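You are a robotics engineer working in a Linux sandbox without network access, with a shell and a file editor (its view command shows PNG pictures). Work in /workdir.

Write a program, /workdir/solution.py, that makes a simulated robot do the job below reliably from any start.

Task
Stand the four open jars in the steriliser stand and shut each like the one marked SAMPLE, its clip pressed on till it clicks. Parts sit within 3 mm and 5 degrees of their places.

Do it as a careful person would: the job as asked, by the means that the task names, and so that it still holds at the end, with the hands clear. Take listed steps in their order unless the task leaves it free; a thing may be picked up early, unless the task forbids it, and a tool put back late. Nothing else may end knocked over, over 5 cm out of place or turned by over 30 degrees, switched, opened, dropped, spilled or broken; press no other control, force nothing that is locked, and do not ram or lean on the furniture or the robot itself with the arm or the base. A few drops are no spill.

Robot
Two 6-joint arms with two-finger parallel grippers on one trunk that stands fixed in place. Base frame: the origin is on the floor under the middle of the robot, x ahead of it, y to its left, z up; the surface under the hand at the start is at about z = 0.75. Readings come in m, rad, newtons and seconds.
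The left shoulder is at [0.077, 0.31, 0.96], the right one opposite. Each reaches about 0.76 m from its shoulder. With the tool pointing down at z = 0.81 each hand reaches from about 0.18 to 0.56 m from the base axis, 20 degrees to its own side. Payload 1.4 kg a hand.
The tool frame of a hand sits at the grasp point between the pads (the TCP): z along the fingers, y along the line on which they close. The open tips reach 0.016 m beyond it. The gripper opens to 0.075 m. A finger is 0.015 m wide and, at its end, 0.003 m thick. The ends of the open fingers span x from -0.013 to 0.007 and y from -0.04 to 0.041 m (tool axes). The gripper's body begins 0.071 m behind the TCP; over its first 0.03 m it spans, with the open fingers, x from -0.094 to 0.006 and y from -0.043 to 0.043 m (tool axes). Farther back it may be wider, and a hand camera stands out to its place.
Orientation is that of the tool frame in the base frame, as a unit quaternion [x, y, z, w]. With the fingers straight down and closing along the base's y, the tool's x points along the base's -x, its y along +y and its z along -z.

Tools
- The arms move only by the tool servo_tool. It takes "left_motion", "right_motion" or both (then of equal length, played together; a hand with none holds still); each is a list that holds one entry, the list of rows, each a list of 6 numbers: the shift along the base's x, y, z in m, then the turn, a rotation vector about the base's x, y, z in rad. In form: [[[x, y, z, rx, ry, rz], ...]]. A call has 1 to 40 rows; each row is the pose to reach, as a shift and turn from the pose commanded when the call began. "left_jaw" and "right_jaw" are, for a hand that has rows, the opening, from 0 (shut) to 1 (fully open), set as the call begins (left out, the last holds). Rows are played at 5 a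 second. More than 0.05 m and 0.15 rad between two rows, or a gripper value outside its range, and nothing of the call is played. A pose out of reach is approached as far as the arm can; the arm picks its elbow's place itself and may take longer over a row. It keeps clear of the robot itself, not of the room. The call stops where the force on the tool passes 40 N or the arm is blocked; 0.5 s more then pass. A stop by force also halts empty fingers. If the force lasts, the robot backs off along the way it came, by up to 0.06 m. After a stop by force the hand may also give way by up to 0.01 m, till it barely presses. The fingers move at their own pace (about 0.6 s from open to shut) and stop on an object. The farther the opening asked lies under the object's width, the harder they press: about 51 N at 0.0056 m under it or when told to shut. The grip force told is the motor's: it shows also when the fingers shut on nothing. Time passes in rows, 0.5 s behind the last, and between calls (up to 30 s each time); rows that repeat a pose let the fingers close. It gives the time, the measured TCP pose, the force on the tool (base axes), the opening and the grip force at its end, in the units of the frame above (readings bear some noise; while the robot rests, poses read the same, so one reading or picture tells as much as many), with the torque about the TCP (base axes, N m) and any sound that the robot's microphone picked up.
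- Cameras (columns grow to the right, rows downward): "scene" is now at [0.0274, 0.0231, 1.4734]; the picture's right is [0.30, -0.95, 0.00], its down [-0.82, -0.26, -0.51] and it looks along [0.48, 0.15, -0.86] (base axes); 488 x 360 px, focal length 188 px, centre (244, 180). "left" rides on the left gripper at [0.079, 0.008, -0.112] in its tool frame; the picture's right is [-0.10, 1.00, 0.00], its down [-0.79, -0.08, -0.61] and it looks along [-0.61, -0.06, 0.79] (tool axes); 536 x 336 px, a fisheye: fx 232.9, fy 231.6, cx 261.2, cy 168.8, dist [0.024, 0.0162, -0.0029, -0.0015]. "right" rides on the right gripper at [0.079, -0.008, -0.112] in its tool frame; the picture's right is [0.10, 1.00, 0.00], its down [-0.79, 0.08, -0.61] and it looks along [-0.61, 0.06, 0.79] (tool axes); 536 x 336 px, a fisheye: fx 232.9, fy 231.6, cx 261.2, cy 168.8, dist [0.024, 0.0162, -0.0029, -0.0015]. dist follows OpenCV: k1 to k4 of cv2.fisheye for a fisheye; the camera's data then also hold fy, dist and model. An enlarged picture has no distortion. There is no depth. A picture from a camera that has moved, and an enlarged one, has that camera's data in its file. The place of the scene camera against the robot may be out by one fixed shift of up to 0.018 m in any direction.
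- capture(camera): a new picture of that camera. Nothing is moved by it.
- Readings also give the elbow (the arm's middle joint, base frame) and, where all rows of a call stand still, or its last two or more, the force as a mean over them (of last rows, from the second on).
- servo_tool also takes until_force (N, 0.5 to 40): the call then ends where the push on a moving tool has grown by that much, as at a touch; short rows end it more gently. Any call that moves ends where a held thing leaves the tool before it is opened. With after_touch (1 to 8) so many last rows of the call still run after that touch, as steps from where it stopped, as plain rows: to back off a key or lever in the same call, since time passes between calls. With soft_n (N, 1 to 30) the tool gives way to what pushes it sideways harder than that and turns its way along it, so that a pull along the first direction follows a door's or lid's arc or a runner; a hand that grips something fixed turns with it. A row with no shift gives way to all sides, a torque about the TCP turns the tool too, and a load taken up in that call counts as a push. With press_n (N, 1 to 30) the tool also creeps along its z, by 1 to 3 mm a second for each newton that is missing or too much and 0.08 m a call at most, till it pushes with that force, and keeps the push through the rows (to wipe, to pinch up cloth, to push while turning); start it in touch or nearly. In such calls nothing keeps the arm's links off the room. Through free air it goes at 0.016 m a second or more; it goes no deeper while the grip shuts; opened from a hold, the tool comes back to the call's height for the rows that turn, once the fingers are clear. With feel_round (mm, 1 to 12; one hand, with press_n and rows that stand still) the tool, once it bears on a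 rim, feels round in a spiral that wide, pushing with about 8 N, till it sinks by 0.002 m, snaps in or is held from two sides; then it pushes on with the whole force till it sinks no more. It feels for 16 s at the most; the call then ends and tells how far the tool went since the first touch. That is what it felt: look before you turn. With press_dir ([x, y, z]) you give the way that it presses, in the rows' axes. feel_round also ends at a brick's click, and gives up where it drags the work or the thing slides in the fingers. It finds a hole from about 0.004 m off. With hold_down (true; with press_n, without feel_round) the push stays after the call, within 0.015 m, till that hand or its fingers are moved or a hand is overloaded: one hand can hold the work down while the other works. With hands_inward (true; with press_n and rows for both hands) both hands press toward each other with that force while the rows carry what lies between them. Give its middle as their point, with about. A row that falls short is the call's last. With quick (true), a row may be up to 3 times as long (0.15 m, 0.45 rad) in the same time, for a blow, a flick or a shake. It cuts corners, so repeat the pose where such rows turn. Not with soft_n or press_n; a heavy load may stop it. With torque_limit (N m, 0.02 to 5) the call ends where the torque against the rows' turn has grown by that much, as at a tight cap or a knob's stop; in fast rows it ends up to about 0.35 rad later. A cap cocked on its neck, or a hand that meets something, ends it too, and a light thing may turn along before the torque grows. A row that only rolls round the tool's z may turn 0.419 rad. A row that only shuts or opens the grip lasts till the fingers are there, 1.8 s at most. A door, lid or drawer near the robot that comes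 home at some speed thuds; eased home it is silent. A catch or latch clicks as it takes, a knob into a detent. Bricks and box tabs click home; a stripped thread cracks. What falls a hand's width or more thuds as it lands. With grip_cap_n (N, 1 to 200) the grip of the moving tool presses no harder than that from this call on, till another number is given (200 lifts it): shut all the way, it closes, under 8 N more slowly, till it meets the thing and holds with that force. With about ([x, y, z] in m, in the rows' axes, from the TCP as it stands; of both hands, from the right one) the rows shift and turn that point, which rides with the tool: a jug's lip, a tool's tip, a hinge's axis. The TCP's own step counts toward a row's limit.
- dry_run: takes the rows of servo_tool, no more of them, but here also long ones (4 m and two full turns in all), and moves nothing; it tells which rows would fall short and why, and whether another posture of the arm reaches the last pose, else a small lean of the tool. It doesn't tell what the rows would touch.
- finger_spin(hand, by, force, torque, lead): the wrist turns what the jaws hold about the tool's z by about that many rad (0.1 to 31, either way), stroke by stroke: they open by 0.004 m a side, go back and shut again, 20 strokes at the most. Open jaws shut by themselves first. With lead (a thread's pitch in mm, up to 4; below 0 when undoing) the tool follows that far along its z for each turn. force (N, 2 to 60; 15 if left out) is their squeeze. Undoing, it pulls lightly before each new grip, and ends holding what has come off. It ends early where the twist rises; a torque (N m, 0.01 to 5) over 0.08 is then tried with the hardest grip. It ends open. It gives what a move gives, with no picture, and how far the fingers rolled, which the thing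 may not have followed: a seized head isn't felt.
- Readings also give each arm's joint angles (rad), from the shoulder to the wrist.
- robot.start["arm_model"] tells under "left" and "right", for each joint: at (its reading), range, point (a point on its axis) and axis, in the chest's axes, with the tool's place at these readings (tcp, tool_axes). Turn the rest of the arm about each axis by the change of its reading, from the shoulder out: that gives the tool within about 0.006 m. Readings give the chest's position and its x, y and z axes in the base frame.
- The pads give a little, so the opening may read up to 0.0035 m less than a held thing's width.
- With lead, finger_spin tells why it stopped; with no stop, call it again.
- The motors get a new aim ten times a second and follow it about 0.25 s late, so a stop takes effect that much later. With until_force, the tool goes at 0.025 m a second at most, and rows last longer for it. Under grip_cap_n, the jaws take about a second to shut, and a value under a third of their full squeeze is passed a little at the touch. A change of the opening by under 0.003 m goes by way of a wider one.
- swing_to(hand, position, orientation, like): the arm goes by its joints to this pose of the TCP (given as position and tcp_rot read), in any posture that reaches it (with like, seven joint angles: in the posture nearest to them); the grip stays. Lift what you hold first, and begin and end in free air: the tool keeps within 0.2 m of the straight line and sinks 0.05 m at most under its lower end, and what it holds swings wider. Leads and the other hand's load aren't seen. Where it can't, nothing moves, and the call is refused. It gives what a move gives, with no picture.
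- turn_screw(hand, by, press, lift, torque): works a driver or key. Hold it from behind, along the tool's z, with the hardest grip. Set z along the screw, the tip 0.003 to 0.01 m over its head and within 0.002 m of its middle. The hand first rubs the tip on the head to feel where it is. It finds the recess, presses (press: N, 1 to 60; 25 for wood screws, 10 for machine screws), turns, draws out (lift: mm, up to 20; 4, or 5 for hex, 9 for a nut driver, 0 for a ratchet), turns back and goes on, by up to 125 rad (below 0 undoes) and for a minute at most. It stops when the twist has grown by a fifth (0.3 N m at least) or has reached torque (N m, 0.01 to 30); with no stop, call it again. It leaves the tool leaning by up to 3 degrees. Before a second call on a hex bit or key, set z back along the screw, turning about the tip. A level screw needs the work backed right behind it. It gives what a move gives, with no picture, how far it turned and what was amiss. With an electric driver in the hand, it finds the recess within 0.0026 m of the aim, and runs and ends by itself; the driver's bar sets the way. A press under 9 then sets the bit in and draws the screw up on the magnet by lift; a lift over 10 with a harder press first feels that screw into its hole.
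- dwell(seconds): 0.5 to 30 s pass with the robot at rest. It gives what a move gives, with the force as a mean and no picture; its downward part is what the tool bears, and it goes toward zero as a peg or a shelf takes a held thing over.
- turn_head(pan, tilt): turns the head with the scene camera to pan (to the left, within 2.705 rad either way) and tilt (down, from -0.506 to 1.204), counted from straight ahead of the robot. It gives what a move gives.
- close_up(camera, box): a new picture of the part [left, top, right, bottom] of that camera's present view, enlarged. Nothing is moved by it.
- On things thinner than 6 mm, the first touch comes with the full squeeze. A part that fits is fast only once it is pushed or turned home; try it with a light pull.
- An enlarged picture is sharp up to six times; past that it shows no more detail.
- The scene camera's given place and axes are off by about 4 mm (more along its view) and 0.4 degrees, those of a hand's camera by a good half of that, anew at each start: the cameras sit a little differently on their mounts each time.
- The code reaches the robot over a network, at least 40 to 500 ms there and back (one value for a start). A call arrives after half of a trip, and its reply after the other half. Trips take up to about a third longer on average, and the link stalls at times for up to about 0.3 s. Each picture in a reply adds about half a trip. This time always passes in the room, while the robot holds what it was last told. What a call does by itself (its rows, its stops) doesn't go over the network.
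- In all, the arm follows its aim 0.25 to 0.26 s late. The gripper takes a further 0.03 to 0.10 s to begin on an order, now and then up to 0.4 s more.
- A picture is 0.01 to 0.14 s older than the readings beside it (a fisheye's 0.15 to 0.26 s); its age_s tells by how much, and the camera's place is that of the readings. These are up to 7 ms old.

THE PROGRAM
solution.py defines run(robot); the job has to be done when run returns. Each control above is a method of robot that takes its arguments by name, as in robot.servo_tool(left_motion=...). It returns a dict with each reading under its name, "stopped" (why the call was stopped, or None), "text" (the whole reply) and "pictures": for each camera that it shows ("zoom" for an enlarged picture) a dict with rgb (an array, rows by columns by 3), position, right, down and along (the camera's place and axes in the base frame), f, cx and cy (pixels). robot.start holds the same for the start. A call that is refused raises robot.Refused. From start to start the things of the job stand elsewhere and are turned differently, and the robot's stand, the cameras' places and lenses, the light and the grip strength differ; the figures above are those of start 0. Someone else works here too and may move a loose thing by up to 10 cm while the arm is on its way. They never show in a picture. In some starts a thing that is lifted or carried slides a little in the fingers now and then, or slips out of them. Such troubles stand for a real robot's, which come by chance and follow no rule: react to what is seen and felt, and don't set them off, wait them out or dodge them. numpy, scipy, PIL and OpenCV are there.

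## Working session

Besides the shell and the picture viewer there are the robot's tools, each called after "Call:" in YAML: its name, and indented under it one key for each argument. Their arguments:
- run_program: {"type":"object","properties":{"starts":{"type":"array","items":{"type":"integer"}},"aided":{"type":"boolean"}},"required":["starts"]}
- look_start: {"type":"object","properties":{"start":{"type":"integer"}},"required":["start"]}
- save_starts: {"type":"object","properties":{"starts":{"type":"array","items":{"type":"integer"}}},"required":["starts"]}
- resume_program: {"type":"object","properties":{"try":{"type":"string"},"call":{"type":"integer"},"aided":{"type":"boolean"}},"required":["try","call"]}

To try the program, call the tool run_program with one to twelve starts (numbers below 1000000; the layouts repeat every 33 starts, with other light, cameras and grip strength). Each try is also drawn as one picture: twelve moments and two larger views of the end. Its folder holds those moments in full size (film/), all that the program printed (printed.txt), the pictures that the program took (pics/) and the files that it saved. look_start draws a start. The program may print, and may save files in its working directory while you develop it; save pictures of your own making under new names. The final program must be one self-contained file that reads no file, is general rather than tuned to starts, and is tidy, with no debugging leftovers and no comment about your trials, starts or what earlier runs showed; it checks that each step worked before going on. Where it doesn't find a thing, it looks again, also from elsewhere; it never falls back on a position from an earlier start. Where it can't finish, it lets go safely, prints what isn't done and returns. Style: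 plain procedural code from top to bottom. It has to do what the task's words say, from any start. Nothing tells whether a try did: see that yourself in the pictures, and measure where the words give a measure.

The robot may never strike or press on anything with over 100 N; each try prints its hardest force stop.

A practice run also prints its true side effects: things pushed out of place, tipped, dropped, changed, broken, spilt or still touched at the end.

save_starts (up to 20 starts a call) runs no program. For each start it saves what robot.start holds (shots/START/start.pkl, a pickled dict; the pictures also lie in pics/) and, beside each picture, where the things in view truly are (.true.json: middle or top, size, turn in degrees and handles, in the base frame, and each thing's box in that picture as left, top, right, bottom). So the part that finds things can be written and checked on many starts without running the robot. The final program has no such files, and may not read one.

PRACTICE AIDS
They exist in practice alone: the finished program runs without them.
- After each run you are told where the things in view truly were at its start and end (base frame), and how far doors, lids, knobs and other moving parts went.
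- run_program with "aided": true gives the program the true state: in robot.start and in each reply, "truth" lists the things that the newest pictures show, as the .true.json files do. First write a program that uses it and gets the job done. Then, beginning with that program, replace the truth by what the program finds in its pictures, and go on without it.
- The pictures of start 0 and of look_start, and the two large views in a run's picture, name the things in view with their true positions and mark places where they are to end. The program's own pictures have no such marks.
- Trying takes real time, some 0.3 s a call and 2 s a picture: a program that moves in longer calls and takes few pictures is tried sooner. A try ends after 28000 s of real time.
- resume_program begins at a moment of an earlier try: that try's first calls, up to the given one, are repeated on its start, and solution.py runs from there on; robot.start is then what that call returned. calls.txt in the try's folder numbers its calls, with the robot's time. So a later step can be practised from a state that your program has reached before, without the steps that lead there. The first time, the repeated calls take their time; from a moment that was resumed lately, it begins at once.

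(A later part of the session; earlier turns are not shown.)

```bash
cd /workdir && cat src/10_geometry.py src/20_arm.py
```

```text
"""Stand four jars in the steriliser stand and shut each with a ring, a lid and a clip.

The scene camera finds the parts. Each arm is calibrated on the stand's grid of holes.
The hand cameras measure every part before it is gripped, in the fingers, and once it is put down.
Poses are 4 x 4 matrices in the base frame; lengths are in metres and angles in radians.
"""
from contextlib import suppress
from itertools import product

import cv2
import numpy as np
from scipy.optimize import least_squares
from scipy.spatial import cKDTree
from scipy.spatial.transform import Rotation

# ---------------------------------------------------------------- poses

DOWN = np.diag([-1.0, 1.0, -1.0, 1.0])


def shift(x=0.0, y=0.0, z=0.0):
    pose = np.eye(4)
    pose[:3, 3] = x, y, z
    return pose


def turn(axis, angle):
    i, j = {"x": (1, 2), "y": (2, 0), "z": (0, 1)}[axis]
    pose = np.eye(4)
    pose[i, i] = pose[j, j] = np.cos(angle)
    pose[j, i], pose[i, j] = np.sin(angle), -np.sin(angle)
    return pose


def as_pose(steps):
    """The poses of 6-vectors that hold a shift and a rotation vector."""
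    steps = np.array(steps, float)
    poses = np.tile(np.eye(4), steps.shape[:-1] + (1, 1))
    poses[..., :3, :3] = Rotation.from_rotvec(steps[..., 3:]).as_matrix()
    poses[..., :3, 3] = steps[..., :3]
    return poses


def step_between(start, end):
    """The shift and rotation vector, in base axes, that lead from one pose to another."""
    rotation = Rotation.from_matrix(end[:3, :3] @ start[:3, :3].T)
    return np.r_[end[:3, 3] - start[:3, 3], rotation.as_rotvec()]


def moved(poses, points):
    """Points given in the frame of each pose, in the outer frame."""
    return np.asarray(points) @ np.swapaxes(poses[..., :3, :3], -1, -2) + poses[..., None, :3, 3]


def upright(pose):
    """The pose turned about its origin by the least angle that makes its z point up."""
    axis = np.cross(pose[:3, 2], [0, 0, 1])
    angle = np.arccos(np.clip(pose[2, 2], -1, 1))
    result = as_pose(np.r_[pose[:3, 3], axis * angle / (np.linalg.norm(axis) + 1e-12)])
    result[:3, :3] = result[:3, :3] @ pose[:3, :3]
    return result


# ---------------------------------------------------------------- arms

UPPER_ARM, FOREARM, ELBOW_OFFSET, WRIST_LINK = 0.264, 0.245, 0.06, 0.074
WRIST_TO_TCP = shift(0.044, 0, 0.1663)
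JOINT_LOW = np.array([-2.5, -1.5, 0.56, -1.5, -1.5, -2.03])
JOINT_HIGH = np.array([2.5, 2.0, 3.0, 1.5, 1.5, 2.03])
SHOULDER, ELBOW, PITCH = 1, 2, 3
# With an elbow straighter than this, friction reads as a great force when the hand moves out or in.
STRETCHED = 0.86
FULL_OPENING = 0.075
# Every joint ends a move turning the same way, so that its friction lag and backlash stay the same.
SENSE = np.array([1, 1, 1, -1, -1, 1])
RUN_UP = np.array([0.012, 0.02, 0.02, 0.025, 0.02, 0.02])
# How far the command turns back before a joint does, and how that and its lag grow with the hand's lever.
BAND = np.array([0.016, 0.017, 0.03, 0.04, 0.036, 0.029])
BAND_PER_LEVER = np.array([0, 0.105, 0, 0, 0, 0])
LAG_PER_LEVER = np.array([0, 0.042, 0, 0, 0, 0])
STIFFNESS = np.array([35.0, 55.0, 45.0, 8.0, 8.0, 8.0])
POSE_WEIGHTS = np.array([1, 1, 1, 0.05, 0.05, 0.03]) * 1000


def new_arms(start):
    arms = []
    for name, side in (("left", 1), ("right", -1)):
        arm = {"name": name, "side": side, "both": arms, "base": np.array([0.06, 0.3 * side, 0.96]),
               "origin": np.zeros(3), "offsets": np.zeros(6), "lens": start["pictures"][name],
               "lag": np.array([0.008, 0.007, 0.013, -0.022, -0.019, 0.015]),
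               "load": 0.0, "tip": np.eye(4), "clicked": False, "misses": []}
        take_readings(arm, start)
        arm["command"] = arm["joints"]
        arm["mount"] = np.linalg.inv(forward(arm, arm["joints"])) @ camera_of(arm["lens"])["pose"]
        arms.append(arm)
    return arms


def forward(arm, joints):
    """The tool pose as the robot reckons it from azimuth, shoulder, elbow, pitch, roll and spin."""
    azimuth, shoulder, elbow, pitch, roll, spin = joints
    return (shift(*arm["base"]) @ turn("z", azimuth) @ shift(x=0.02)
            @ turn("y", shoulder) @ shift(z=UPPER_ARM)
            @ turn("y", elbow - np.pi / 2) @ shift(FOREARM, 0, ELBOW_OFFSET)
            @ turn("y", pitch - np.pi / 2) @ shift(z=-WRIST_LINK)
            @ turn("x", roll) @ turn("z", spin) @ DOWN @ WRIST_TO_TCP)


def tool_pose(arm, joints=None):
    """Where the tool truly is, by the arm's calibration."""
    joints = arm["joints"] if joints is None else joints
    return shift(*arm["origin"]) @ forward(arm, joints + arm["offsets"])


def tip_pose(arm, joints=None):
    """Where the part in the fingers is, or the tool if they are empty."""
    return tool_pose(arm, joints) @ arm["tip"]


def joints_for(arm, poses, straightest=0.3):
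    """The inverse of tool_pose for a stack of poses; one that needs a straighter elbow is drawn in level."""
    wrists = poses @ np.linalg.inv(WRIST_TO_TCP) @ DOWN
    x, y, z = (wrists[:, :3, 3] - arm["base"] - arm["origin"]).T
    azimuth = np.arctan2(y, x)
    hands = Rotation.from_euler("z", -azimuth[:, None]) * Rotation.from_matrix(wrists[:, :3, :3])
    tilt, roll, spin = hands.as_euler("YXZ").T
    out, up = np.hypot(x, y) - 0.02 + WRIST_LINK * np.sin(tilt), z + WRIST_LINK * np.cos(tilt)
    lower, crook = np.hypot(FOREARM, ELBOW_OFFSET), np.arctan2(ELBOW_OFFSET, FOREARM)
    farthest = UPPER_ARM**2 + lower**2 + 2 * UPPER_ARM * lower * np.cos(straightest - crook)
    out = np.minimum(out, np.sqrt(np.maximum(farthest - up**2, 0)))
    bend = np.arccos(np.clip((out**2 + up**2 - UPPER_ARM**2 - lower**2) / (2 * UPPER_ARM * lower), -1, 1))
    shoulder = np.arctan2(out, up) - np.arctan2(lower * np.sin(bend), UPPER_ARM + lower * np.cos(bend))
    elbow = bend + crook
    return np.c_[azimuth, shoulder, elbow, tilt - shoulder - elbow + np.pi, roll, spin] - arm["offsets"]


def room_in_joints(joints):
    return np.minimum(joints - JOINT_LOW, JOINT_HIGH - joints).min(axis=-1)


def tool_jacobian(arm, joints):
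    pose = forward(arm, joints)
    return np.array([step_between(pose, forward(arm, joints + step)) for step in np.eye(6) * 1e-5]).T / 1e-5


def take_readings(arm, reply):
    """Note the opening and the joints; the finer reading of the TCP refines the rounded angles."""
    name, side = arm["name"], arm["side"]
    angles = np.delete(reply[name + "_joint angles"], 2)
    joints = (angles - [0, 0, 0, 0, np.pi / 2, 0]) * [-side, 1, 1, 1, side, side]
    rest = reply[name + "_position"] - forward(arm, joints)[:3, 3]
    levers = tool_jacobian(arm, joints)[:3]
    arm["joints"] = joints + levers.T @ np.linalg.solve(levers @ levers.T + 0.005 * np.eye(3), rest)
    arm["opening"] = reply[name + "_gripper_width"]


def anchor(robot, arm, joints):
    """Command the arm outright to these joints nearby, so that later rows count from a known pose."""
    pose, side = forward(arm, joints), arm["side"]
    angles = np.insert(joints * [-side, 1, 1, 1, side, side] + [0, 0, 0, 0, np.pi / 2, 0], 2, 0)
    arm["command"] = joints
    with suppress(robot.Refused):
        take_readings(arm, robot.swing_to(hand=arm["name"], position=pose[:3, 3].tolist(), like=angles.tolist(),
                                          orientation=Rotation.from_matrix(pose[:3, :3]).as_quat().tolist()))


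def eased(arm, waypoints, softness):
    """Rows of joints through the waypoints. Speed builds up and dies down over so many rows,
    because the soft joints overshoot a sudden stop."""
    waypoints = np.concatenate([np.linspace(*pair, int(np.abs(pair[1] - pair[0]).max() / 0.1) + 1, endpoint=False)
                                for pair in zip(waypoints, waypoints[1:])] + [waypoints[-1:]])
    poses = [forward(arm, joints) for joints in waypoints]
    steps = np.array([step_between(*pair) for pair in zip(poses, poses[1:])])
    lengths = np.maximum(np.linalg.norm(steps[:, :3], axis=1) / 0.04, np.linalg.norm(steps[:, 3:], axis=1) / 0.12)
    marks = np.r_[0, np.cumsum(lengths + 1e-6)]
    speeds = np.convolve(np.ones(int(marks[-1]) + 1), np.hanning(softness + 2)[1:-1])
    times = np.cumsum(speeds) / speeds.sum() * marks[-1]
    return list(np.array([np.interp(times, marks, column) for column in waypoints.T]).T)


def play(robot, arm, rows, opening=None):
    """Command these rows of joints, and the opening if one is given; False if the arm doesn't get there.
    A stop leaves both arms commanded to where they are."""
    options = {} if opening is None else {arm["name"] + "_jaw": float(np.clip(opening / FULL_OPENING, 0, 1))}
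    for part in np.array_split(np.array(rows), (len(rows) + 39) // 40):
        start = forward(arm, arm["command"])
        options[arm["name"] + "_motion"] = [[step_between(start, forward(arm, row)).tolist() for row in part]]
        try:
            reply = robot.servo_tool(**options)
        except robot.Refused:
            return False
        arm["command"] = part[-1]
        take_readings(arm, reply)
        arm["clicked"] |= any(sound in reply["text"].partition("heard:")[2] for sound in ("click", "snap"))
        if reply["stopped"]:
            for each in arm["both"]:
                take_readings(each, reply)
                each["command"] = each["joints"]
            return False
        if np.abs(arm["command"] - arm["joints"]).max() > 0.13 and arm["load"] >= 0:
            anchor(robot, arm, arm["joints"])
            return False
    return True


def one_way_step(arm, joints, target, sense, least, still=(ELBOW,)):
    """The joint step nearest to the target in which each joint turns in its sense by at least so much.
    Some stay still, above all the elbow, which moves in jerks."""
    turns, least = np.delete(np.diag(sense), still, axis=0), np.delete(least, still)

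    def error(sizes):
        return np.r_[step_between(tip_pose(arm, joints + sizes @ turns), target) * POSE_WEIGHTS, sizes]

    return least_squares(error, least + 0.005, bounds=(least, np.inf), x_scale=0.01, ftol=1e-4).x @ turns


def hover_joints(arm, target, height):
    """Joints about this high over a target, from which all joints reach it in their sense."""
    joints = joints_for(arm, (target @ np.linalg.inv(arm["tip"]))[None])[0]
    return joints + one_way_step(arm, joints, shift(z=height) @ target, -SENSE, RUN_UP)


def command_for(arm, joints, drive=1.0):
    """The command that leaves the joints here, with the load in hand. A joint's drive is 1 where it comes
    in its sense, -1 where it comes against it, and 0 where it is to stay slack."""
    levers = -tool_jacobian(arm, joints)[2]
    lag = arm["lag"] + levers * (LAG_PER_LEVER - arm["load"] / STIFFNESS)
    return joints + lag - SENSE * (BAND + np.abs(levers) * BAND_PER_LEVER) * (1 - drive) / 2


def leg(arm, command, path, softness):
    """Rows that lead from a command along a path of joints, with each joint's friction taken up."""
    drives = np.tanh(np.diff(path, axis=0) * SENSE / 0.004)
    commands = np.array([command_for(arm, *pair) for pair in zip(path, np.r_[drives[:1], drives])])
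    commands[0] = command + 0.7 * (commands[0] - command)
    return eased(arm, [command, commands[0]], 1) + eased(arm, commands, softness)


def legs_between(arm, start, end):
    """Rows from one place to another; at full stretch, the joint that lifts the hand turns before the other."""
    change = (end - start)[[SHOULDER, ELBOW]]
    if min(start[ELBOW], end[ELBOW]) > STRETCHED - 0.06 or change.prod() > 0:
        return leg(arm, arm["command"], [start, end], 7)
    corner = start.copy()
    corner[[SHOULDER, ELBOW]] += np.minimum(change, 0)
    corner[PITCH] = min(corner[PITCH] - change.min(), JOINT_HIGH[PITCH])
    rows = leg(arm, arm["command"], [start, corner], 6)
    return rows + leg(arm, rows[-1], [corner, end], 7)


def arrive(robot, arm, joints):
    """Go to these joints with a short run-up, and learn how far they lag."""
    behind = joints - SENSE * RUN_UP
    rows = legs_between(arm, arm["joints"], behind)
    if not play(robot, arm, rows + leg(arm, rows[-1], [behind, joints], 6)):
        return False
    arm["lag"] = arm["lag"] + np.clip(arm["command"] - command_for(arm, arm["joints"]), -0.02, 0.02) * 0.4
    return True


def creep(robot, arm, target, aside, above, tries=6):
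    """Come down on the target from a hover and nudge the tip till it is no farther aside of it or above it
    than this, or till it has gone astray. Gives the way that is left, which is endless if something stops it."""
    extra = np.zeros(6)
    for attempt in range(tries):
        miss = step_between(tip_pose(arm), target)[:3]
        far, low, wide = miss[2] < -0.02, -miss[2] < above, np.linalg.norm(miss[:2])
        if low and wide < aside or miss[2] > 0.003 or attempt and wide > 0.006:
            break
        aim = shift(z=0.009 if far else -miss[2] if low else above / 3) @ target
        step = one_way_step(arm, arm["joints"], aim, SENSE, np.zeros(6), [SHOULDER, ELBOW] if low else [ELBOW])
        driven = np.abs(step) > 0.001
        if not driven.any():
            break
        drive = np.where(driven, 1, np.insert(np.full(5, 0.4), ELBOW, 0))
        command = command_for(arm, arm["joints"] + step, drive) + extra * driven
        played = play(robot, arm, eased(arm, [arm["command"], command], 9 if far else 6))
        if not played or miss[2] < -0.009 and step_between(tip_pose(arm), target)[2] < 0.7 * miss[2]:
            return np.full(3, np.inf)
        extra[driven] = np.clip(command - command_for(arm, arm["joints"]), -0.02, 0.02)[driven]
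    return step_between(tip_pose(arm), target)[:3]


def rise(robot, arm, height):
    """Go straight up."""
    step = one_way_step(arm, arm["joints"], shift(z=height) @ tip_pose(arm), -SENSE, np.zeros(6))
    play(robot, arm, leg(arm, arm["command"], [arm["joints"], arm["joints"] + step], 6))


def relax(robot, arm):
    """Take all strain off the joints, so that the hand doesn't spring when it lets go."""
    arm["load"] = 0.0
    play(robot, arm, eased(arm, [arm["command"], command_for(arm, arm["joints"], 0)], 4))


def set_jaws(robot, arm, opening):
    """Open or shut the fingers where they are."""
    play(robot, arm, [arm["command"]] * 5, opening)
```

```bash
cd /workdir && cat src/70_plan.py
```

```text
# ---------------------------------------------------------------- choosing holds

HOVER = 0.04
EXTRA_MOVE = 4.0
PUSH_GAP = 0.014


def holds(place, pinch, width, leans, spins=EVERY_YAW, twist=0.0, room=0.02, **traits):
    """Ways to hold a part: the point of the tool that pinch gives for each lean comes to this place in the part.
    Each has the tool's pose in the part's frame for all the spins that come to the same. The traits are
    play: how far from the width the fingers may come to rest;
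    aside: how far aside the open fingers come down, to draw a light part over as they shut;
    slews: the yaws and tilts by which a light part may be taken askew, for the fingers to turn it square;
    upright: whether the hold only works on a part that stands;
    seats: whether the camera measures the part well enough in it to seat it. The others serve to fetch it."""
    return [{"pinch": shift(*pinch(lean)), "width": width, "opening": min(width + room, FULL_OPENING), "spins": spins,
             "tools": np.array([turn("z", spin) @ shift(*place) @ turn("y", -lean) @ turn("z", twist) @ DOWN
                                @ np.linalg.inv(shift(*pinch(lean))) for spin in spins]),
             "cost": 0.0, "play": 0.003, "aside": 0.0, "slews": [(0, 0)], "upright": False, "seats": False, **traits}
            for lean in np.radians(leans)]


def pad(depth):
    return lambda lean: (0, 0, depth)


def lowest_corner(lean):
    return 0.005 * np.tanh(4 * lean), 0, 0.015


LEANS = [*range(-30, 40, 5), *range(40, 66, 2)]
FAR_LEANS = range(36, 66, 2)
ALONG, ACROSS = (0, np.pi), (np.pi / 2, -np.pi / 2)
SLANTS = np.radians([32, 49, -32, -49])
SLEWS = [(0, 0), (0.26, 0), (-0.26, 0)]
TIPPED = [(yaw, tilt) for yaw, _ in SLEWS for tilt in (0, 0.45, -0.45, 0.55, -0.55, 0.65, -0.65)]
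KNOB = {"slews": SLEWS, "upright": True}
# The dearer holds turn a part over, take a far one by its near edge, or twist the hand to keep its camera up.
HOLDS = {
    "jar": [*holds((0, 0, 0.0605), pad(0.007), 0.057, LEANS, seats=True),
            *holds((0, 0, 0.036), pad(0.004), 0.055, range(-140, 141, 10), cost=1, seats=True),
            *holds((0, 0, 0.014), pad(0.008), 0.053, range(110, 146, 5), cost=3)],
    "ring": [hold for side in (1, -1) for hold in holds((0, 0.0257 * side, 0), lowest_corner, 0.0052, LEANS,
                                                        room=0.0228, aside=0.005 * side, seats=True)],
    "lid": [*holds((0, 0, 0.0095), pad(0.01), 0.057, LEANS, seats=True),
            *holds((-0.006, 0, 0.01), pad(0.013), 0.056, FAR_LEANS[:8], cost=2),
            *holds((-0.011, 0, 0.01), pad(0.013), 0.055, FAR_LEANS[4:8], np.radians(np.arange(0, 360, 5)), cost=8)],
    "clip": [*holds((0, 0, 0.0385), pad(0.01), 0.017, LEANS, ALONG, seats=True, **KNOB),
             *holds((0, 0, 0.037), pad(0.01), 0.015, LEANS, ACROSS, cost=0.5, **KNOB),
             *holds((0, 0, 0.018), pad(0.008), 0.066, range(-180, 180, 10), ALONG, cost=2, play=0.006, slews=SLEWS),
             *holds((-0.004, 0, 0.0385), pad(0.013), 0.017, FAR_LEANS, ALONG, cost=3, **KNOB),
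             *holds((-0.024, 0, 0.027), pad(0.01), 0.0155, FAR_LEANS, ACROSS, cost=3, **KNOB),
             *(hold for slant in SLANTS for hold in holds((0, 0, 0.0385), pad(0.01), 0.022, LEANS[6::2],
                                                          slant + ALONG, cost=3, upright=True)),
             *(hold for twist in ACROSS for hold in holds((0, 0, 0.035), pad(0.009), 0.012, [90], ALONG, twist, 0.04,
                                                          cost=5, slews=TIPPED))],
}
# A lid that no hold reaches is pushed along the table with the shut fingertips.
PUSHES = [hold for twist in (0, *ACROSS)
          for hold in holds((0, 0, 0.006), pad(0.016), 0.0, range(20, 60, 5), twist=twist)]


def margins_of(heights):
    """The height map widened by the room that a hand must have, and by the room that it should have."""
    return widened(heights, 0.004), widened(heights, 0.012)


def tool_costs(arm, tools, opening, margins):
    """How awkward each pose of the tool is; infinite where it is out of reach or the hand would hit something."""
    costs = np.full(len(tools), np.inf)
    near = np.linalg.norm(tools[:, :2, 3] - arm["base"][:2], axis=1) < 0.75
    chosen = np.flatnonzero(near & (tools[:, 2, 2] < -0.4))
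    if len(chosen) == 0:
        return costs
    joints = joints_for(arm, tools[chosen])
    room = np.minimum(room_in_joints(joints), room_in_joints(joints_for(arm, shift(z=HOVER) @ tools[chosen])))
    chosen, joints, room = chosen[room > 0.06], joints[room > 0.06], room[room > 0.06]
    hand, sight = hand_points(opening), moved(tools[chosen], np.linspace([0.03, 0, 0], arm["mount"][:3, 3], 6)[1:-1])
    points = moved(tools[chosen], hand)
    tight, loose = (points[..., 2] - height_at(heights, points) for heights in margins)
    cramped = (loose < np.clip(-hand[:, 2] * 0.2, -0.002, 0.012)).any(axis=1)
    blind = (sight[..., 2] + 0.012 < height_at(margins[0], sight)).any(axis=1)
    lean = np.arccos(np.clip(-tools[chosen, 2, 2], -1, 1))
    awkward = (lean / 0.6)**2 + (joints[:, 4] / 0.7)**2 + (joints[:, 5] / 1.3)**2 + np.maximum(0.25 - room, 0) * 10
    for miss in arm["misses"]:
        awkward += 2 * np.exp(-((joints - miss)**2).sum(axis=1) / 0.1)
    costs[chosen] = np.where(tight.min(axis=1) > -0.002, awkward + 2 * cramped + 4 * blind, np.inf)
    return costs


def hold_costs(arm, hold, poses, margins):
    """How awkward a hold is for each of these poses of a part (rows) in each of its spins (columns)."""
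    costs = tool_costs(arm, (poses[:, None] @ hold["tools"]).reshape(-1, 4, 4), hold["opening"], margins)
    costs = costs.reshape(len(poses), len(hold["tools"])) + hold["cost"] / 2
    return np.where(hold["upright"] & (poses[:, 2, 2:3] < 0.7), np.inf, costs)


def cost_table(arms, kind, poses, margins):
    """The least cost for each of these poses of a part (rows) with each arm and hold (columns)."""
    return np.array([hold_costs(arm, hold, poses, margins).min(axis=1) for arm in arms for hold in HOLDS[kind]]).T


def best_grip(arm, hold, pose, margins):
    """The cost of taking a part with this hold, the tool's pose for it, and the part's pose in the fingers."""
    pinch = shift(*(hold["tools"][0] @ hold["pinch"])[:3, 3])
    pivot = shift(*(pose @ pinch)[:3, 3])
    slewed = np.array([pivot @ turn("z", yaw) @ np.linalg.inv(pivot) @ pose @ pinch @ turn("y", tilt) @ np.linalg.inv(pinch)
                       for yaw, tilt in hold["slews"]])
    costs = hold_costs(arm, hold, slewed, margins) + (np.square(hold["slews"]) @ [11, 2])[:, None]
    slew, spin = np.unravel_index(np.argmin(costs), costs.shape)
    tool = hold["tools"][spin]
    return costs[slew, spin], slewed[slew] @ tool @ shift(y=hold["aside"]), np.linalg.inv(tool)


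def taking_costs(arms, thing, margins):
    return np.array([best_grip(arm, hold, thing["pose"], margins)[0] for arm in arms for hold in HOLDS[thing["kind"]]])


def resting_poses(world, thing, heights):
    """Poses on free spots of the board in which a part can wait for another hold or the other hand."""
    kind = thing["kind"]
    spots = moved(world["board"], level_grid(np.arange(-0.12, 0.13, 0.03), np.arange(-0.36, 0.37, 0.03), 0.0))
    spots = spots[height_at(widened(heights, 0.05), spots) < BOARD + 0.001]
    rests = RESTS[kind][:2 if kind == "clip" or kind == "jar" and thing["pose"][2, 2] < 0.7 else 1]
    return np.array([shift(*spot) @ shift(z=height) @ turn("z", yaw) @ turn("y", tilt) @ shift(z=-LANDMARKS[kind][0])
                     for tilt, height, yaws, _ in rests for yaw in (yaws[:1] if kind == "ring" else yaws)
                     for spot in spots]).reshape(-1, 4, 4)


def first_move(arms, thing, taking, poses, table, onward, detours):
    """The first move on a thing's cheapest way. The table tells the costs of holding it at each pose (row),
    and onward what it costs to leave it there; so many times it may be put down on the way."""
    for _ in range(detours):
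        onward = np.minimum(onward, (table + (table + onward[:, None]).min(axis=0)).min(axis=1) + EXTRA_MOVE)
    totals = taking + table + onward[:, None]
    row, column = np.unravel_index(np.argmin(totals), totals.shape)
    arm, hold = divmod(column, len(HOLDS[thing["kind"]]))
    return {"cost": totals[row, column] + 3 * thing["missed"], "least": taking.min(), "thing": thing, "arm": arms[arm],
            "hold": HOLDS[thing["kind"]][hold], "goal": poses[row], "stack": None, "row": row}


def seat_poses(world, cup, kind):
    """The poses in which the next part may sit on a stack; a clip keeps clear of the ring's tab."""
    stack = world["stacks"][cup]
    seat = shift(*(stack[0]["pose"] if stack else world["stand"] @ shift(*CUP_PLACES[cup]))[:2, 3], PLATE + SEATS[kind])
    poses = np.array([seat @ turn("z", yaw) for yaw in (EVERY_YAW[:12] if kind == "clip" else [0])])
    return poses[np.abs(poses[:, :3, 1] @ stack[1]["pose"][:3, 0]) < 0.8] if kind == "clip" else poses


def strays_at(world, cup):
    """The loose things that lie on a cup or its stack, the topmost first."""
    centre = (world["stand"] @ shift(*CUP_PLACES[cup]))[:2, 3]
    strays = [thing for thing in world["things"] if np.linalg.norm(points_of(thing)[:, :2] - centre, axis=1).min() < 0.03]
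    return sorted(strays, key=lambda thing: -landmark(thing)[2])


def plan_seating(arms, world, cup, kind):
    """The next move that brings a part of this kind to this cup; None if there is no way."""
    seats, strays = seat_poses(world, cup, kind), strays_at(world, cup)
    if len(strays) > 1 or strays and strays[0]["kind"] != kind:
        return plan_fetching(arms, world, strays[0])
    seating = 1.5 * cost_table(arms, kind, seats, margins_of(heights_of(world, world["stacks"][cup] + strays)))
    seating[:, [not hold["seats"] for _ in arms for hold in HOLDS[kind]]] = np.inf
    for detours in (0, 3):
        moves = []
        for thing in strays or [thing for thing in world["things"] if thing["kind"] == kind]:
            heights = heights_of(world, [thing])
            margins = margins_of(heights)
            rests = resting_poses(world, thing, heights) if detours else seats[:0]
            table = np.r_[seating, cost_table(arms, kind, rests, margins)]
            onward = np.r_[np.zeros(len(seats)), np.full(len(rests), np.inf)]
            taking = taking_costs(arms, thing, margins)
            moves.append(first_move(arms, thing, taking, np.r_[seats, rests], table, onward, detours))
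        moves = [move for move in moves if np.isfinite(move["cost"])]
        move = min(moves, key=lambda move: move["cost"] - move["least"], default=None)
        if move and move["cost"] - move["least"] < seating.min() + EXTRA_MOVE:
            break
    return dict(move, stack=world["stacks"][cup]) if move and move["row"] < len(seats) else move


def with_full_stacks(world, heights):
    heights = heights.copy()
    for place in CUP_PLACES:
        add_block(heights, moved(world["stand"] @ shift(*place), SHAPES["sample"][:, :3]))
    return heights


def plan_pushing(arms, world, lid):
    """The move that pushes a lid over level ground toward where a hold reaches it; None if there is none."""
    heights, pose, moves = heights_of(world, [lid]), lid["pose"], []
    margins, with_lid, rim = margins_of(heights), margins_of(heights_of(world)), points_of(lid)[::5]
    for way in (turn("z", yaw)[:3, 0] for yaw in EVERY_YAW):
        lengths = np.arange(0.01, 0.12, 0.01)
        clear = height_at(heights, rim + np.outer(lengths, way)[:, None]).max(axis=1) < landmark(lid)[2]
        lengths = lengths[np.cumprod(clear) > 0]
        goals = np.reshape([shift(*way * length) @ pose for length in lengths], (-1, 4, 4))
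        onward = cost_table(arms, "lid", goals, margins).min(axis=1) + 50 * lengths
        if np.isfinite(onward).any():
            stroke = way * min(lengths[np.argmin(onward)], 0.035)
            for arm, touch in product(arms, PUSHES):
                tools = shift(*-way * (0.029 + PUSH_GAP)) @ pose @ touch["tools"]
                costs = (tool_costs(arm, tools, 0.0, with_lid) + 2 * onward.min()
                         + tool_costs(arm, shift(*stroke + way * PUSH_GAP) @ tools, 0.0, margins))
                hold = dict(touch, opening=0.0, tools=np.linalg.inv(pose) @ tools[[np.argmin(costs)]])
                moves.append({"cost": costs.min(), "thing": lid, "arm": arm, "hold": hold,
                              "goal": shift(*stroke) @ pose, "stack": None})
    return min((move for move in moves if np.isfinite(move["cost"])), key=lambda move: move["cost"], default=None)


def plan_fetching(arms, world, thing):
    """The next move that brings a thing to a free spot where the hands get at it well; None if there is none."""
    heights = heights_of(world, [thing])
    margins, rests = margins_of(with_full_stacks(world, heights)), resting_poses(world, thing, heights)
    rests = rests[np.linalg.norm(rests[:, :2, 3] - thing["pose"][:2, 3], axis=1) > 0.07]
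    if len(rests) == 0:
        return None
    table = cost_table(arms, thing["kind"], rests, margins)
    onward = np.minimum(table.reshape(len(rests), len(arms), -1).min(axis=2), EXTRA_MOVE).sum(axis=1)
    onward[rests[:, 2, 2] < 0.7] = np.inf
    move = first_move(arms, thing, taking_costs(arms, thing, margins_of(heights)), rests, table, onward, 3)
    if np.isfinite(move["cost"]):
        return move
    return plan_pushing(arms, world, thing) if thing["kind"] == "lid" else None


def plan_clearing(arms, world, thing):
    """The next move that fetches a thing, or else a neighbour that may be in the way; None if there is none."""
    near = [other for other in loose_parts(world) if is_near(other["pose"], thing["pose"], 0.09, np.inf)]
    near.sort(key=lambda other: np.linalg.norm(landmark(other) - landmark(thing)))
    return next(filter(None, (plan_fetching(arms, world, other) for other in near)), None)


def will_be_shut_in(arms, world, thing):
    """Whether a thing will be out of reach once the stand is full, or much harder to get at than before."""
    heights = heights_of(world, world["things"])
    now, later = (taking_costs(arms, thing, margins_of(map_)).min() for map_ in (heights, with_full_stacks(world, heights)))
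    return later >= now + 2.5
```

```bash
cd /workdir && cat src/80_handle.py src/90_job.py
```

```text
# ---------------------------------------------------------------- taking and putting down

WEIGHTS = {"jar": 1.5, "ring": 0.0, "lid": 0.3, "clip": 0.1}
# How far over its seat each part begins to slip over or into what is below it, and how far aside it may be there.
ENTRIES = {"jar": 0.022, "ring": 0.0095, "lid": 0.0065, "clip": 0.029}
LEEWAYS = {"jar": 0.0025, "ring": 0.0012, "lid": 0.0018, "clip": 0.0018}
LEAST_CLOSE_SUPPORT = {"jar": 0.36, "ring": 0.5, "lid": 0.36, "clip": 0.38}
OFF_CENTRE = 0.0017


def finger_clouds(arm):
    return [moved(tool_pose(arm), finger_points(arm["opening"], side)) for side in (1, -1)]


def spot(camera, world, arm, thing, reach):
    """Note the thing's pose as this hand picture shows it; False if it isn't within a few times this reach."""
    kind, cover = thing["kind"], silhouettes(camera, finger_clouds(arm))
    seen = refit(camera, thing, reach, cover)
    others = [refit(camera, thing, 2 * reach, cover, 0.2)]
    if seen["support"] < LEAST_CLOSE_SUPPORT[kind] + 0.15:
        others.append(recognise(camera, kind, project(camera, landmark(thing)), grounds_of(world), cover))
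    for other in others:
        seen = other if other["support"] > seen["support"] + 0.04 else seen
    if seen["support"] > LEAST_CLOSE_SUPPORT[kind]:
        thing.update(pose=seen["pose"], support=0.0, doubtful=False)
    return seen["support"] > LEAST_CLOSE_SUPPORT[kind]


def confirm(robot, world, arm, thing, reach):
    """Look at a thing with the hand camera from where that is, and forget the thing if it isn't there."""
    if spot(hand_view(robot, arm, landmark(thing), 0.06), world, arm, thing, reach):
        return True
    forget(world, thing)
    return False


def is_near(pose, other, distance, angle):
    step = step_between(pose, other)
    return np.linalg.norm(step[:3]) < distance and np.linalg.norm(step[3:]) < angle


def is_within(miss, aside, height):
    return np.linalg.norm(miss[:2]) < aside and abs(miss[2]) < height


def holding(arm):
    """Whether there is something between the fingers, which have been told to shut."""
    return arm["opening"] > 0.002


def forget(world, thing):
    world["things"] = [other for other in world["things"] if other is not thing]
    world["lost"] = landmark(thing)


def let_go(robot, arm, hold, height):
    set_jaws(robot, arm, hold["opening"])
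    arm["tip"], arm["load"] = np.eye(4), 0.0
    rise(robot, arm, height)


def slip_under(robot, arm, tool):
    """Bring the fingertips below a ring's wall. The inner one first comes down on the rack's rail,
    and slips off it as the fingers half shut. Gives the way that is left to this pose of the tool."""
    creep(robot, arm, shift(z=-0.0005) @ tool, 0.005, 0.002, tries=2)
    set_jaws(robot, arm, 0.0095)
    return creep(robot, arm, shift(z=-0.001) @ tool, 0.005, 0.001, tries=2) + [0, 0, 0.001]


def reach_for(robot, world, arm, thing, hold):
    """Look at a thing from close by and bring the fingers into this hold on it.
    Gives the thing's pose in the tool frame then; None if they don't get there."""
    margins, thin = margins_of(heights_of(world, [thing])), thing["kind"] == "ring"
    for attempt in range(5):
        cost, planned, in_hand = best_grip(arm, hold, thing["pose"], margins)
        hover = max(0.035, points_of(thing)[:, 2].max() - moved(planned, hand_points(0))[:, 2].min() + 0.018)
        if not (np.isfinite(cost)
                and travel(robot, arm, hover_joints(arm, planned, hover), heights_of(world), opening=hold["opening"])):
            return None
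        before = thing["pose"]
        if not confirm(robot, world, arm, thing, 0.005):
            world["disproved"].append(thing)
            return None
        trim = shift(z=sunk_by(thing, grounds_of(world)[0], 0.008))
        thing["pose"], arm["origin"] = trim @ thing["pose"], arm["origin"] + trim[:3, 3]
        tool = thing["pose"] @ np.linalg.inv(before) @ planned
        if is_near(trim @ planned, tool, 0.005, 0.07 + 0.03 * attempt):
            miss = creep(robot, arm, shift(z=0.004 * thin) @ tool, 0.0015, 0.002)
            if thin and is_within(miss, 0.003, 0.004):
                miss = slip_under(robot, arm, tool)
            if is_within(miss, 0.0035, 0.003 + 0.001 * attempt):
                return shift(*miss @ tool[:3, :3] * [1, 0, 1]) @ in_hand
            rise(robot, arm, hover)
    return None


def take(robot, world, arm, thing, hold):
    """Grip a thing and lift it; False if it isn't in the fingers then."""
    in_hand = reach_for(robot, world, arm, thing, hold)
    if in_hand is None:
        return False
    set_jaws(robot, arm, 0)
    gripped = abs(arm["opening"] - hold["width"]) < hold["play"]
    if gripped:
        arm["tip"], arm["load"] = in_hand, WEIGHTS[thing["kind"]]
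        rise(robot, arm, 0.03)
        gripped = holding(arm)
    thing["missed"] = 0 if gripped else thing["missed"] + 1
    if not gripped:
        let_go(robot, arm, hold, 0.04)
    return gripped


def push(robot, world, arm, lid, hold, goal):
    """Push a lid along the table with the shut fingertips; whether it has come nearer to its goal."""
    way = (goal - lid["pose"])[:3, 3]
    if reach_for(robot, world, arm, lid, hold) is None:
        return False
    steps = np.linspace(0, way + unit(way) * (PUSH_GAP - FINGER_FRONT), 4)
    play(robot, arm, leg(arm, arm["command"], joints_for(arm, [shift(*step) for step in steps] @ tool_pose(arm)), 12))
    lid["pose"] = shift(*way) @ lid["pose"]
    goal = lid["pose"]
    rise(robot, arm, 0.045)
    return confirm(robot, world, arm, lid, 0.008) and is_near(lid["pose"], goal, np.linalg.norm(way) / 2, np.inf)


def held_part(camera, arm, kind, hold):
    """The pose of the part in the fingers, in the tool frame; None if the picture doesn't show it there."""
    tool, cover = tool_pose(arm), silhouettes(camera, finger_clouds(arm))
    slack, least = 0.1 if kind == "ring" else 0.03, LEAST_CLOSE_SUPPORT[kind]
    pinch, best = tool @ hold["pinch"], None
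    for factor, roll, pitch in ((1, 0, 0), (2.5, 0, 0), (1.5, 0.3, 0), (1.5, -0.3, 0), (2, 0, 0.4), (2, 0, -0.4)):
        if (roll or pitch) and least > LEAST_CLOSE_SUPPORT[kind] + 0.12:
            break
        guess = pinch @ turn("x", roll) @ turn("y", pitch) @ np.linalg.inv(pinch) @ tip_pose(arm)
        pose, support = fit_shape(camera, SHAPES[kind], guess, pinch,
                                  [0.003 * factor, 0.0006, 0.003 * factor, slack, 0.1 * factor, slack], cover)
        if support > least:
            best, least = np.linalg.inv(tool) @ pose, support + 0.04
    return best


def seat_view(robot, world, arm, point, seat):
    """A hand picture at the stand. Where it shows enough holes, they trim the arm's calibration for this seat."""
    camera = hand_view(robot, arm, point, 0.085)
    stand = stand_by_holes(camera, world["stand"])
    camera["trimmed"] = stand is not None
    if camera["trimmed"]:
        error = (stand @ np.linalg.inv(world["stand"]) @ seat - seat)[:3, 3]
        arm["origin"], camera["pose"] = arm["origin"] - error, shift(*-error) @ camera["pose"]
    return camera


def stack_foot(camera, stack, guess, clouds):
    """Where the picture shows the foot of a stack's axis; the guess if it doesn't."""
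    foot = shift(*guess[:2, 3], PLATE)
    shape = np.concatenate([raised(SHAPES[part["kind"]], SEATS[part["kind"]]) for part in stack if part["kind"] != "clip"])
    shape = shape[(shape[:, 2] > ENTRIES["jar"]) & (np.hypot(shape[:, 0], shape[:, 1]) < 0.0292)]
    spread = [0.0015, 0.0015, 0.0008] if camera["trimmed"] else [0.003, 0.003, 0.003]
    pose, support = fit_shape(camera, shape, foot, foot, [*spread, 0, 0, 0], silhouettes(camera, clouds))
    return (pose if support > 0.3 else foot)[:3, 3]


def lower(robot, arm, kind, goal, seating, lenience):
    """Ease the part onto its goal; False if it comes out too far aside of a seat.
    A ring is left over the jar's neck, which is in the way of the inner finger."""
    if seating:
        fingertips = moved(np.linalg.inv(arm["tip"]), hand_points(arm["opening"]))[:, 2].min()
        entry = shift(z=ENTRIES[kind] + 0.0025 - min(fingertips, 0)) @ goal
        if not is_within(creep(robot, arm, entry, 0.0008, 0.003), LEEWAYS[kind] * lenience, 0.006):
            return False
        if kind == "ring":
            return True
    miss = creep(robot, arm, shift(z=0.003) @ goal, 0.001, 0.002, tries=4)
    if not (is_within(miss, 0.004, 0.008) if seating else np.isfinite(miss).all()):
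        return not seating
    miss = creep(robot, arm, shift(z=-0.001) @ goal, 0.005, 0.0012, tries=2)
    return not seating or is_within(miss, 0.0025 * lenience, 0.008 if kind == "clip" else 0.004)


def press_home(robot, arm):
    """Press the clip on, if need be again once it has settled flat between open fingers; whether it clicks."""
    for force in (4, 6):
        arm["load"] = -force
        play(robot, arm, eased(arm, [arm["command"], command_for(arm, arm["joints"])], 3))
        relax(robot, arm)
        if arm["clicked"]:
            return True
        set_jaws(robot, arm, arm["opening"] + 0.005)
        set_jaws(robot, arm, 0)
    return arm["clicked"]


def clip_offset(robot, arm, stack):
    """How far the clip in the fingers is from the axis of the stack that it rests on."""
    clip = {"kind": "clip", "pose": tip_pose(arm)}
    camera = dict(hand_view(robot, arm, clip["pose"][:3, 3], 0.06), trimmed=False)
    return clip["pose"][:3, 3] - stack_foot(camera, stack, clip["pose"], [*finger_clouds(arm), points_of(clip)])


def handiest(arm, hold, goals, margins):
    """The goal, in any spin that comes to the same, at which the part in the fingers is easiest to let go of.
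    The first one has the advantage; None if none will do."""
    goals = (goals[:, None] @ [turn("z", spin - hold["spins"][0]) for spin in hold["spins"]]).reshape(-1, 4, 4)
    costs = tool_costs(arm, goals @ np.linalg.inv(arm["tip"]), hold["opening"], margins)
    costs[1:] += 0.3
    return goals[np.argmin(costs)] if np.isfinite(costs).any() else None


def bring(robot, world, arm, thing, hold, goals, stack):
    """Carry the part to one of the goals, measure both there and ease it down; whether that worked.
    A clip drifts along the lid as a leaning wrist gives under the push, so it is set down short by as much."""
    kind, heights = thing["kind"], heights_of(world, [thing])
    margins = margins_of(heights_of(world, [thing, *(stack or [])]))
    hover, taken = max(0.035, 0 if stack is None else ENTRIES[kind] + 0.02), arm["tip"]
    snapping, drift = kind == "clip" and stack is not None, 0.0
    for attempt in range(6):
        goal = handiest(arm, hold, goals, margins)
        if goal is None:
            return False
        planned, origin = goal @ np.linalg.inv(arm["tip"]), arm["origin"]
        there = travel(robot, arm, hover_joints(arm, goal, hover), heights, moved(arm["tip"], SHAPES[kind][::7, :3]))
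        if not holding(arm):
            return False
        middle = (landmark(dict(thing, pose=tip_pose(arm))) + goal[:3, 3]) / 2
        camera = hand_view(robot, arm, middle, 0.07) if stack is None else seat_view(robot, world, arm, middle, goal)
        in_hand = held_part(camera, arm, kind, hold)
        arm["tip"] = arm["tip"] if in_hand is None else in_hand
        if stack is not None and not is_near(taken, arm["tip"], 0.02, 0.25):
            return False
        if stack:
            foot = stack_foot(camera, stack, goal, [*finger_clouds(arm), points_of(dict(thing, pose=tip_pose(arm)))])
            goal = shift(*foot + [0, 0, SEATS[kind]] - goal[:3, 3]) @ goal
        goals, planned = goal[None], shift(*arm["origin"] - origin) @ planned
        slack = 3 if stack is None and attempt else 1
        if there and is_near(planned, goal @ np.linalg.inv(arm["tip"]), 0.005 * slack, (0.06 + 0.01 * attempt) * slack):
            arm["clicked"] = False
            aim = goal @ shift(x=-drift - 0.003 * planned[:3, 2] @ goal[:3, 0]) if snapping else goal
            down = lower(robot, arm, kind, aim, stack is not None, 1 + 0.15 * attempt)
            if arm["clicked"] or down and (not snapping or press_home(robot, arm)):
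                thing["pose"] = goal
                return True
            if down:
                drift = np.clip(drift + 0.7 * clip_offset(robot, arm, stack) @ goal[:3, 0], -0.004, 0.004)
            rise(robot, arm, hover)
    return False


def square_up(robot, world, arm, centre, way):
    """Shut the fingers round the flange of the jar in a cup, along this way if the arm can. That draws the jar
    to the cup's centre, and a ring that hangs on its neck with it."""
    tools = np.concatenate([centre @ hold["tools"] for hold in HOLDS["jar"] if hold["cost"] == 0])
    others = [part for part in sum(world["stacks"], world["things"]) if is_near(part["pose"], centre, 0.09, np.inf)]
    costs = tool_costs(arm, tools, FULL_OPENING, margins_of(heights_of(world, others)))
    tool = tools[np.argmin(costs - 10 * np.abs(tools[:, :2, 1] @ unit(way[:2])))]
    if np.isfinite(costs).any() and travel(robot, arm, hover_joints(arm, tool, 0.045), heights_of(world), opening=FULL_OPENING):
        origin = arm["origin"]
        seat_view(robot, world, arm, centre[:3, 3] + [0, 0, 0.04], shift(z=SEATS["ring"]) @ centre)
        if np.linalg.norm(arm["origin"] - origin) > 0.002:
            arrive(robot, arm, hover_joints(arm, tool, 0.045))
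        if is_within(creep(robot, arm, tool, 0.0008, 0.003), 0.002, 0.006):
            set_jaws(robot, arm, 0.056)
            set_jaws(robot, arm, FULL_OPENING)
        rise(robot, arm, 0.045)


def sits_well(robot, world, arm, thing, stack):
    """Look at a part that was left on a stack, set right what is askew; whether it sits as it should."""
    kind = thing["kind"]
    centre = min((world["stand"] @ shift(*place) for place in CUP_PLACES),
                 key=lambda centre: np.linalg.norm((centre - thing["pose"])[:2, 3]))
    for attempt in range(4):
        camera = seat_view(robot, world, arm, landmark(thing) - [0, 0, SEATS[kind] / 3], thing["pose"])
        foot = stack_foot(camera, [*stack, thing], thing["pose"], finger_clouds(arm))
        for part in stack:
            part["pose"] = shift(*(foot - part["pose"][:3, 3])[:2]) @ part["pose"]
        seat = foot + [0, 0, SEATS[kind]]
        thing["pose"] = shift(*seat - thing["pose"][:3, 3]) @ upright(thing["pose"])
        if kind == "clip":
            return arm["clicked"]
        if not spot(camera, world, arm, thing, 0.003):
            forget(world, thing)
            return False
        askew, off_centre = thing["pose"][:3, 3] - seat, (foot - centre[:3, 3]) * camera["trimmed"]
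        seated = np.linalg.norm(askew) < 0.0024 and thing["pose"][2, 2] > np.cos(0.06)
        hanging = kind == "ring" and not seated and np.linalg.norm(askew[:2]) < 0.008
        if attempt == 3 or not (hanging or seated and np.linalg.norm(off_centre[:2]) > OFF_CENTRE):
            break
        square_up(robot, world, arm, centre, askew + 0.01 * thing["pose"][:3, 2] if hanging else off_centre)
    return seated


def lay_aside(robot, world, arm, thing, hold):
    """Bring the part in the fingers down on a free spot or where it was; if need be, just as it hangs."""
    held = dict(thing, pose=tip_pose(arm))
    rests, drop = resting_poses(world, held, heights_of(world, [thing])), BOARD - points_of(held)[:, 2].min()
    as_it_hangs = [shift(*(rest - held["pose"])[:2, 3], drop) @ held["pose"] for rest in rests]
    for goals in ([*rests, thing["pose"]], as_it_hangs):
        if goals and holding(arm) and bring(robot, world, arm, thing, hold, np.array(goals), None):
            break


def put(robot, world, arm, thing, hold, goal, stack):
    """Put the part down at its goal, which is a seat on a stack or else on the board; whether that worked."""
    brought = bring(robot, world, arm, thing, hold, goal[None], stack)
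    if not brought and holding(arm):
        arm["misses"].append(arm["joints"])
        lay_aside(robot, world, arm, thing, hold)
    lost = not holding(arm)
    if lost:
        thing["pose"] = tip_pose(arm)
    elif thing["kind"] == "jar":
        relax(robot, arm)
        set_jaws(robot, arm, arm["opening"] + 0.005)
    let_go(robot, arm, hold, 0.04)
    if brought and stack is not None:
        return sits_well(robot, world, arm, thing, stack)
    if lost:
        forget(world, thing)
    return not lost and confirm(robot, world, arm, thing, 0.003) and brought


# ---------------------------------------------------------------- the job

# The heights to keep over while it isn't known where everything is.
UNKNOWN = np.full((len(MAP_X), len(MAP_Y)), 0.885, np.float32)
MOST_MOVES = 50
SEARCH_POINTS = level_grid(np.array([0.29, 0.46, 0.63]), np.arange(-0.4, 0.65, 0.17), BOARD).reshape(-1, 3)


def missing(world):
    return sum(wanted(world, kind) for kind in RESTS)


def survey(robot, world):
    """Drop the loose things that the scene camera no longer shows where they were, and look for what is missing."""
    view = overview(robot, world["scene"])
    follow_stand(world, view)
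    for thing in loose_parts(world):
        others = [points_of(other) for other in sum(world["stacks"], world["things"]) if other is not thing]
        nearer = in_front(view, others, landmark(thing))
        support = refit(view, thing, 0.002, silhouettes(view, nearer), tilt=0.03)["support"]
        if support < 0.7 * thing["support"]:
            forget(world, thing)
        thing["support"] = support
    find_things(world, view, world["cast"])


def look_toward(robot, arms, point):
    """Bring the nearer hand high over the table to where its camera sees a point; that arm, or None."""
    other, arm = sorted(arms, key=lambda arm: -np.linalg.norm(point - arm["base"]))
    for joints in viewpoints(arm, point)[:1]:
        park(robot, other, UNKNOWN)
        travel(robot, arm, joints, UNKNOWN, opening=FULL_OPENING)
        return arm
    return None


def inspect(robot, arms, world, things):
    """Look at these things with the hand cameras, and drop those that aren't there."""
    for thing in things:
        arm, thing["doubtful"] = look_toward(robot, arms, landmark(thing)), False
        if arm and not confirm(robot, world, arm, thing, 0.005):
            world["disproved"].append(thing)


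def search(robot, arms, world):
    """Look over the table with the hand cameras for what is missing, first where something was last lost."""
    for point in sorted([np.r_[world["lost"][:2], BOARD], *SEARCH_POINTS],
                        key=lambda point: np.linalg.norm(point[:2] - world["lost"][:2])):
        arm = look_toward(robot, arms, point) if missing(world) else None
        if arm:
            find_things(world, hand_view(robot, arm, point, 0.14), arm["cast"], finger_clouds(arm))


def take_stock(robot, arms, world, thorough):
    """Bring the world up to date; the hand cameras help with what is doubtful or newly missing, or with all."""
    if thorough:
        world["disproved"], world["unfound"] = [], 0
    for _ in range(3):
        survey(robot, world)
        doubtful = [thing for thing in loose_parts(world) if thorough or thing["doubtful"]]
        inspect(robot, arms, world, doubtful)
        searching, thorough = missing(world) > world["unfound"], False
        if searching:
            search(robot, arms, world)
        world["unfound"] = missing(world)
        for arm in arms:
            park(robot, arm, UNKNOWN)
        if not searching:
            break


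def cups_in_order(arms, world):
    """The cups, the farthest first, so that no hand has to reach over a finished jar."""
    places = moved(world["stand"], np.c_[CUP_PLACES, np.zeros(len(CUP_PLACES))])
    return np.argsort([-min(np.linalg.norm(place[:2] - arm["base"][:2]) for arm in arms) for place in places])


def next_seating(arms, world):
    """The next move toward a seat in the lowest layer that can be worked on; None if there is none."""
    moves = (plan_seating(arms, world, cup, kind) for layer, kind in enumerate(SEATS)
             for cup in cups_in_order(arms, world) if len(world["stacks"][cup]) == layer)
    return next(filter(None, moves), None)


def next_fetch(arms, world):
    """The easiest move that fetches something from behind the stand; None if there is none."""
    moves = (plan_clearing(arms, world, thing) for thing in loose_parts(world) if will_be_shut_in(arms, world, thing))
    return min(filter(None, moves), key=lambda move: move["cost"], default=None)


def next_move(arms, world):
    """The next move, or None. What the jars would shut in is fetched before they go into the stand."""
    if any(world["stacks"]):
        return next_seating(arms, world) or next_fetch(arms, world)
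    return next_fetch(arms, world) or next_seating(arms, world)


def carry_out(robot, world, move):
    """Take a thing and put it down; whether that worked."""
    arm, thing, stack, origin = move["arm"], move["thing"], move["stack"], move["arm"]["origin"]
    if move["hold"]["width"] == 0:
        worked = push(robot, world, arm, thing, move["hold"], move["goal"])
    else:
        worked = (take(robot, world, arm, thing, move["hold"])
                  and put(robot, world, arm, thing, move["hold"], move["goal"], stack))
    if not worked:
        arm["misses"].append(arm["joints"])
    elif stack is not None:
        forget(world, thing)
        stack.append(thing)
    arm["origin"] = origin
    park(robot, arm, heights_of(world))
    return worked


def undone(world):
    """The parts that aren't in their places yet."""
    return [f"the {kind} at cup {cup + 1}" for cup, stack in enumerate(world["stacks"]) for kind in list(SEATS)[len(stack):]]


def work(robot, arms, world):
    """Make one move after another, looking at the table before each, till there is none left."""
    stuck = False
    for _ in range(MOST_MOVES):
        take_stock(robot, arms, world, thorough=stuck)
        move = next_move(arms, world)
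        if move:
            carry_out(robot, world, move)
        if not undone(world) or stuck and not move:
            break
        stuck = not move


def run(robot):
    arms = new_arms(robot.start)
    for arm in arms:
        park(robot, arm, UNKNOWN)
    world = first_look(robot)
    if world is None:
        print("Nothing is done: the steriliser stand is not to be seen.")
        return
    for arm in arms:
        calibrated = calibrate(robot, arm, world["stand"], UNKNOWN)
        park(robot, arm, UNKNOWN)
        if not calibrated:
            print(f"Nothing is done: the {arm['name']} hand's camera doesn't show the stand and the fingers.")
            return
    work(robot, arms, world)
    if undone(world):
        print("Not in place:", ", ".join(undone(world)))
```

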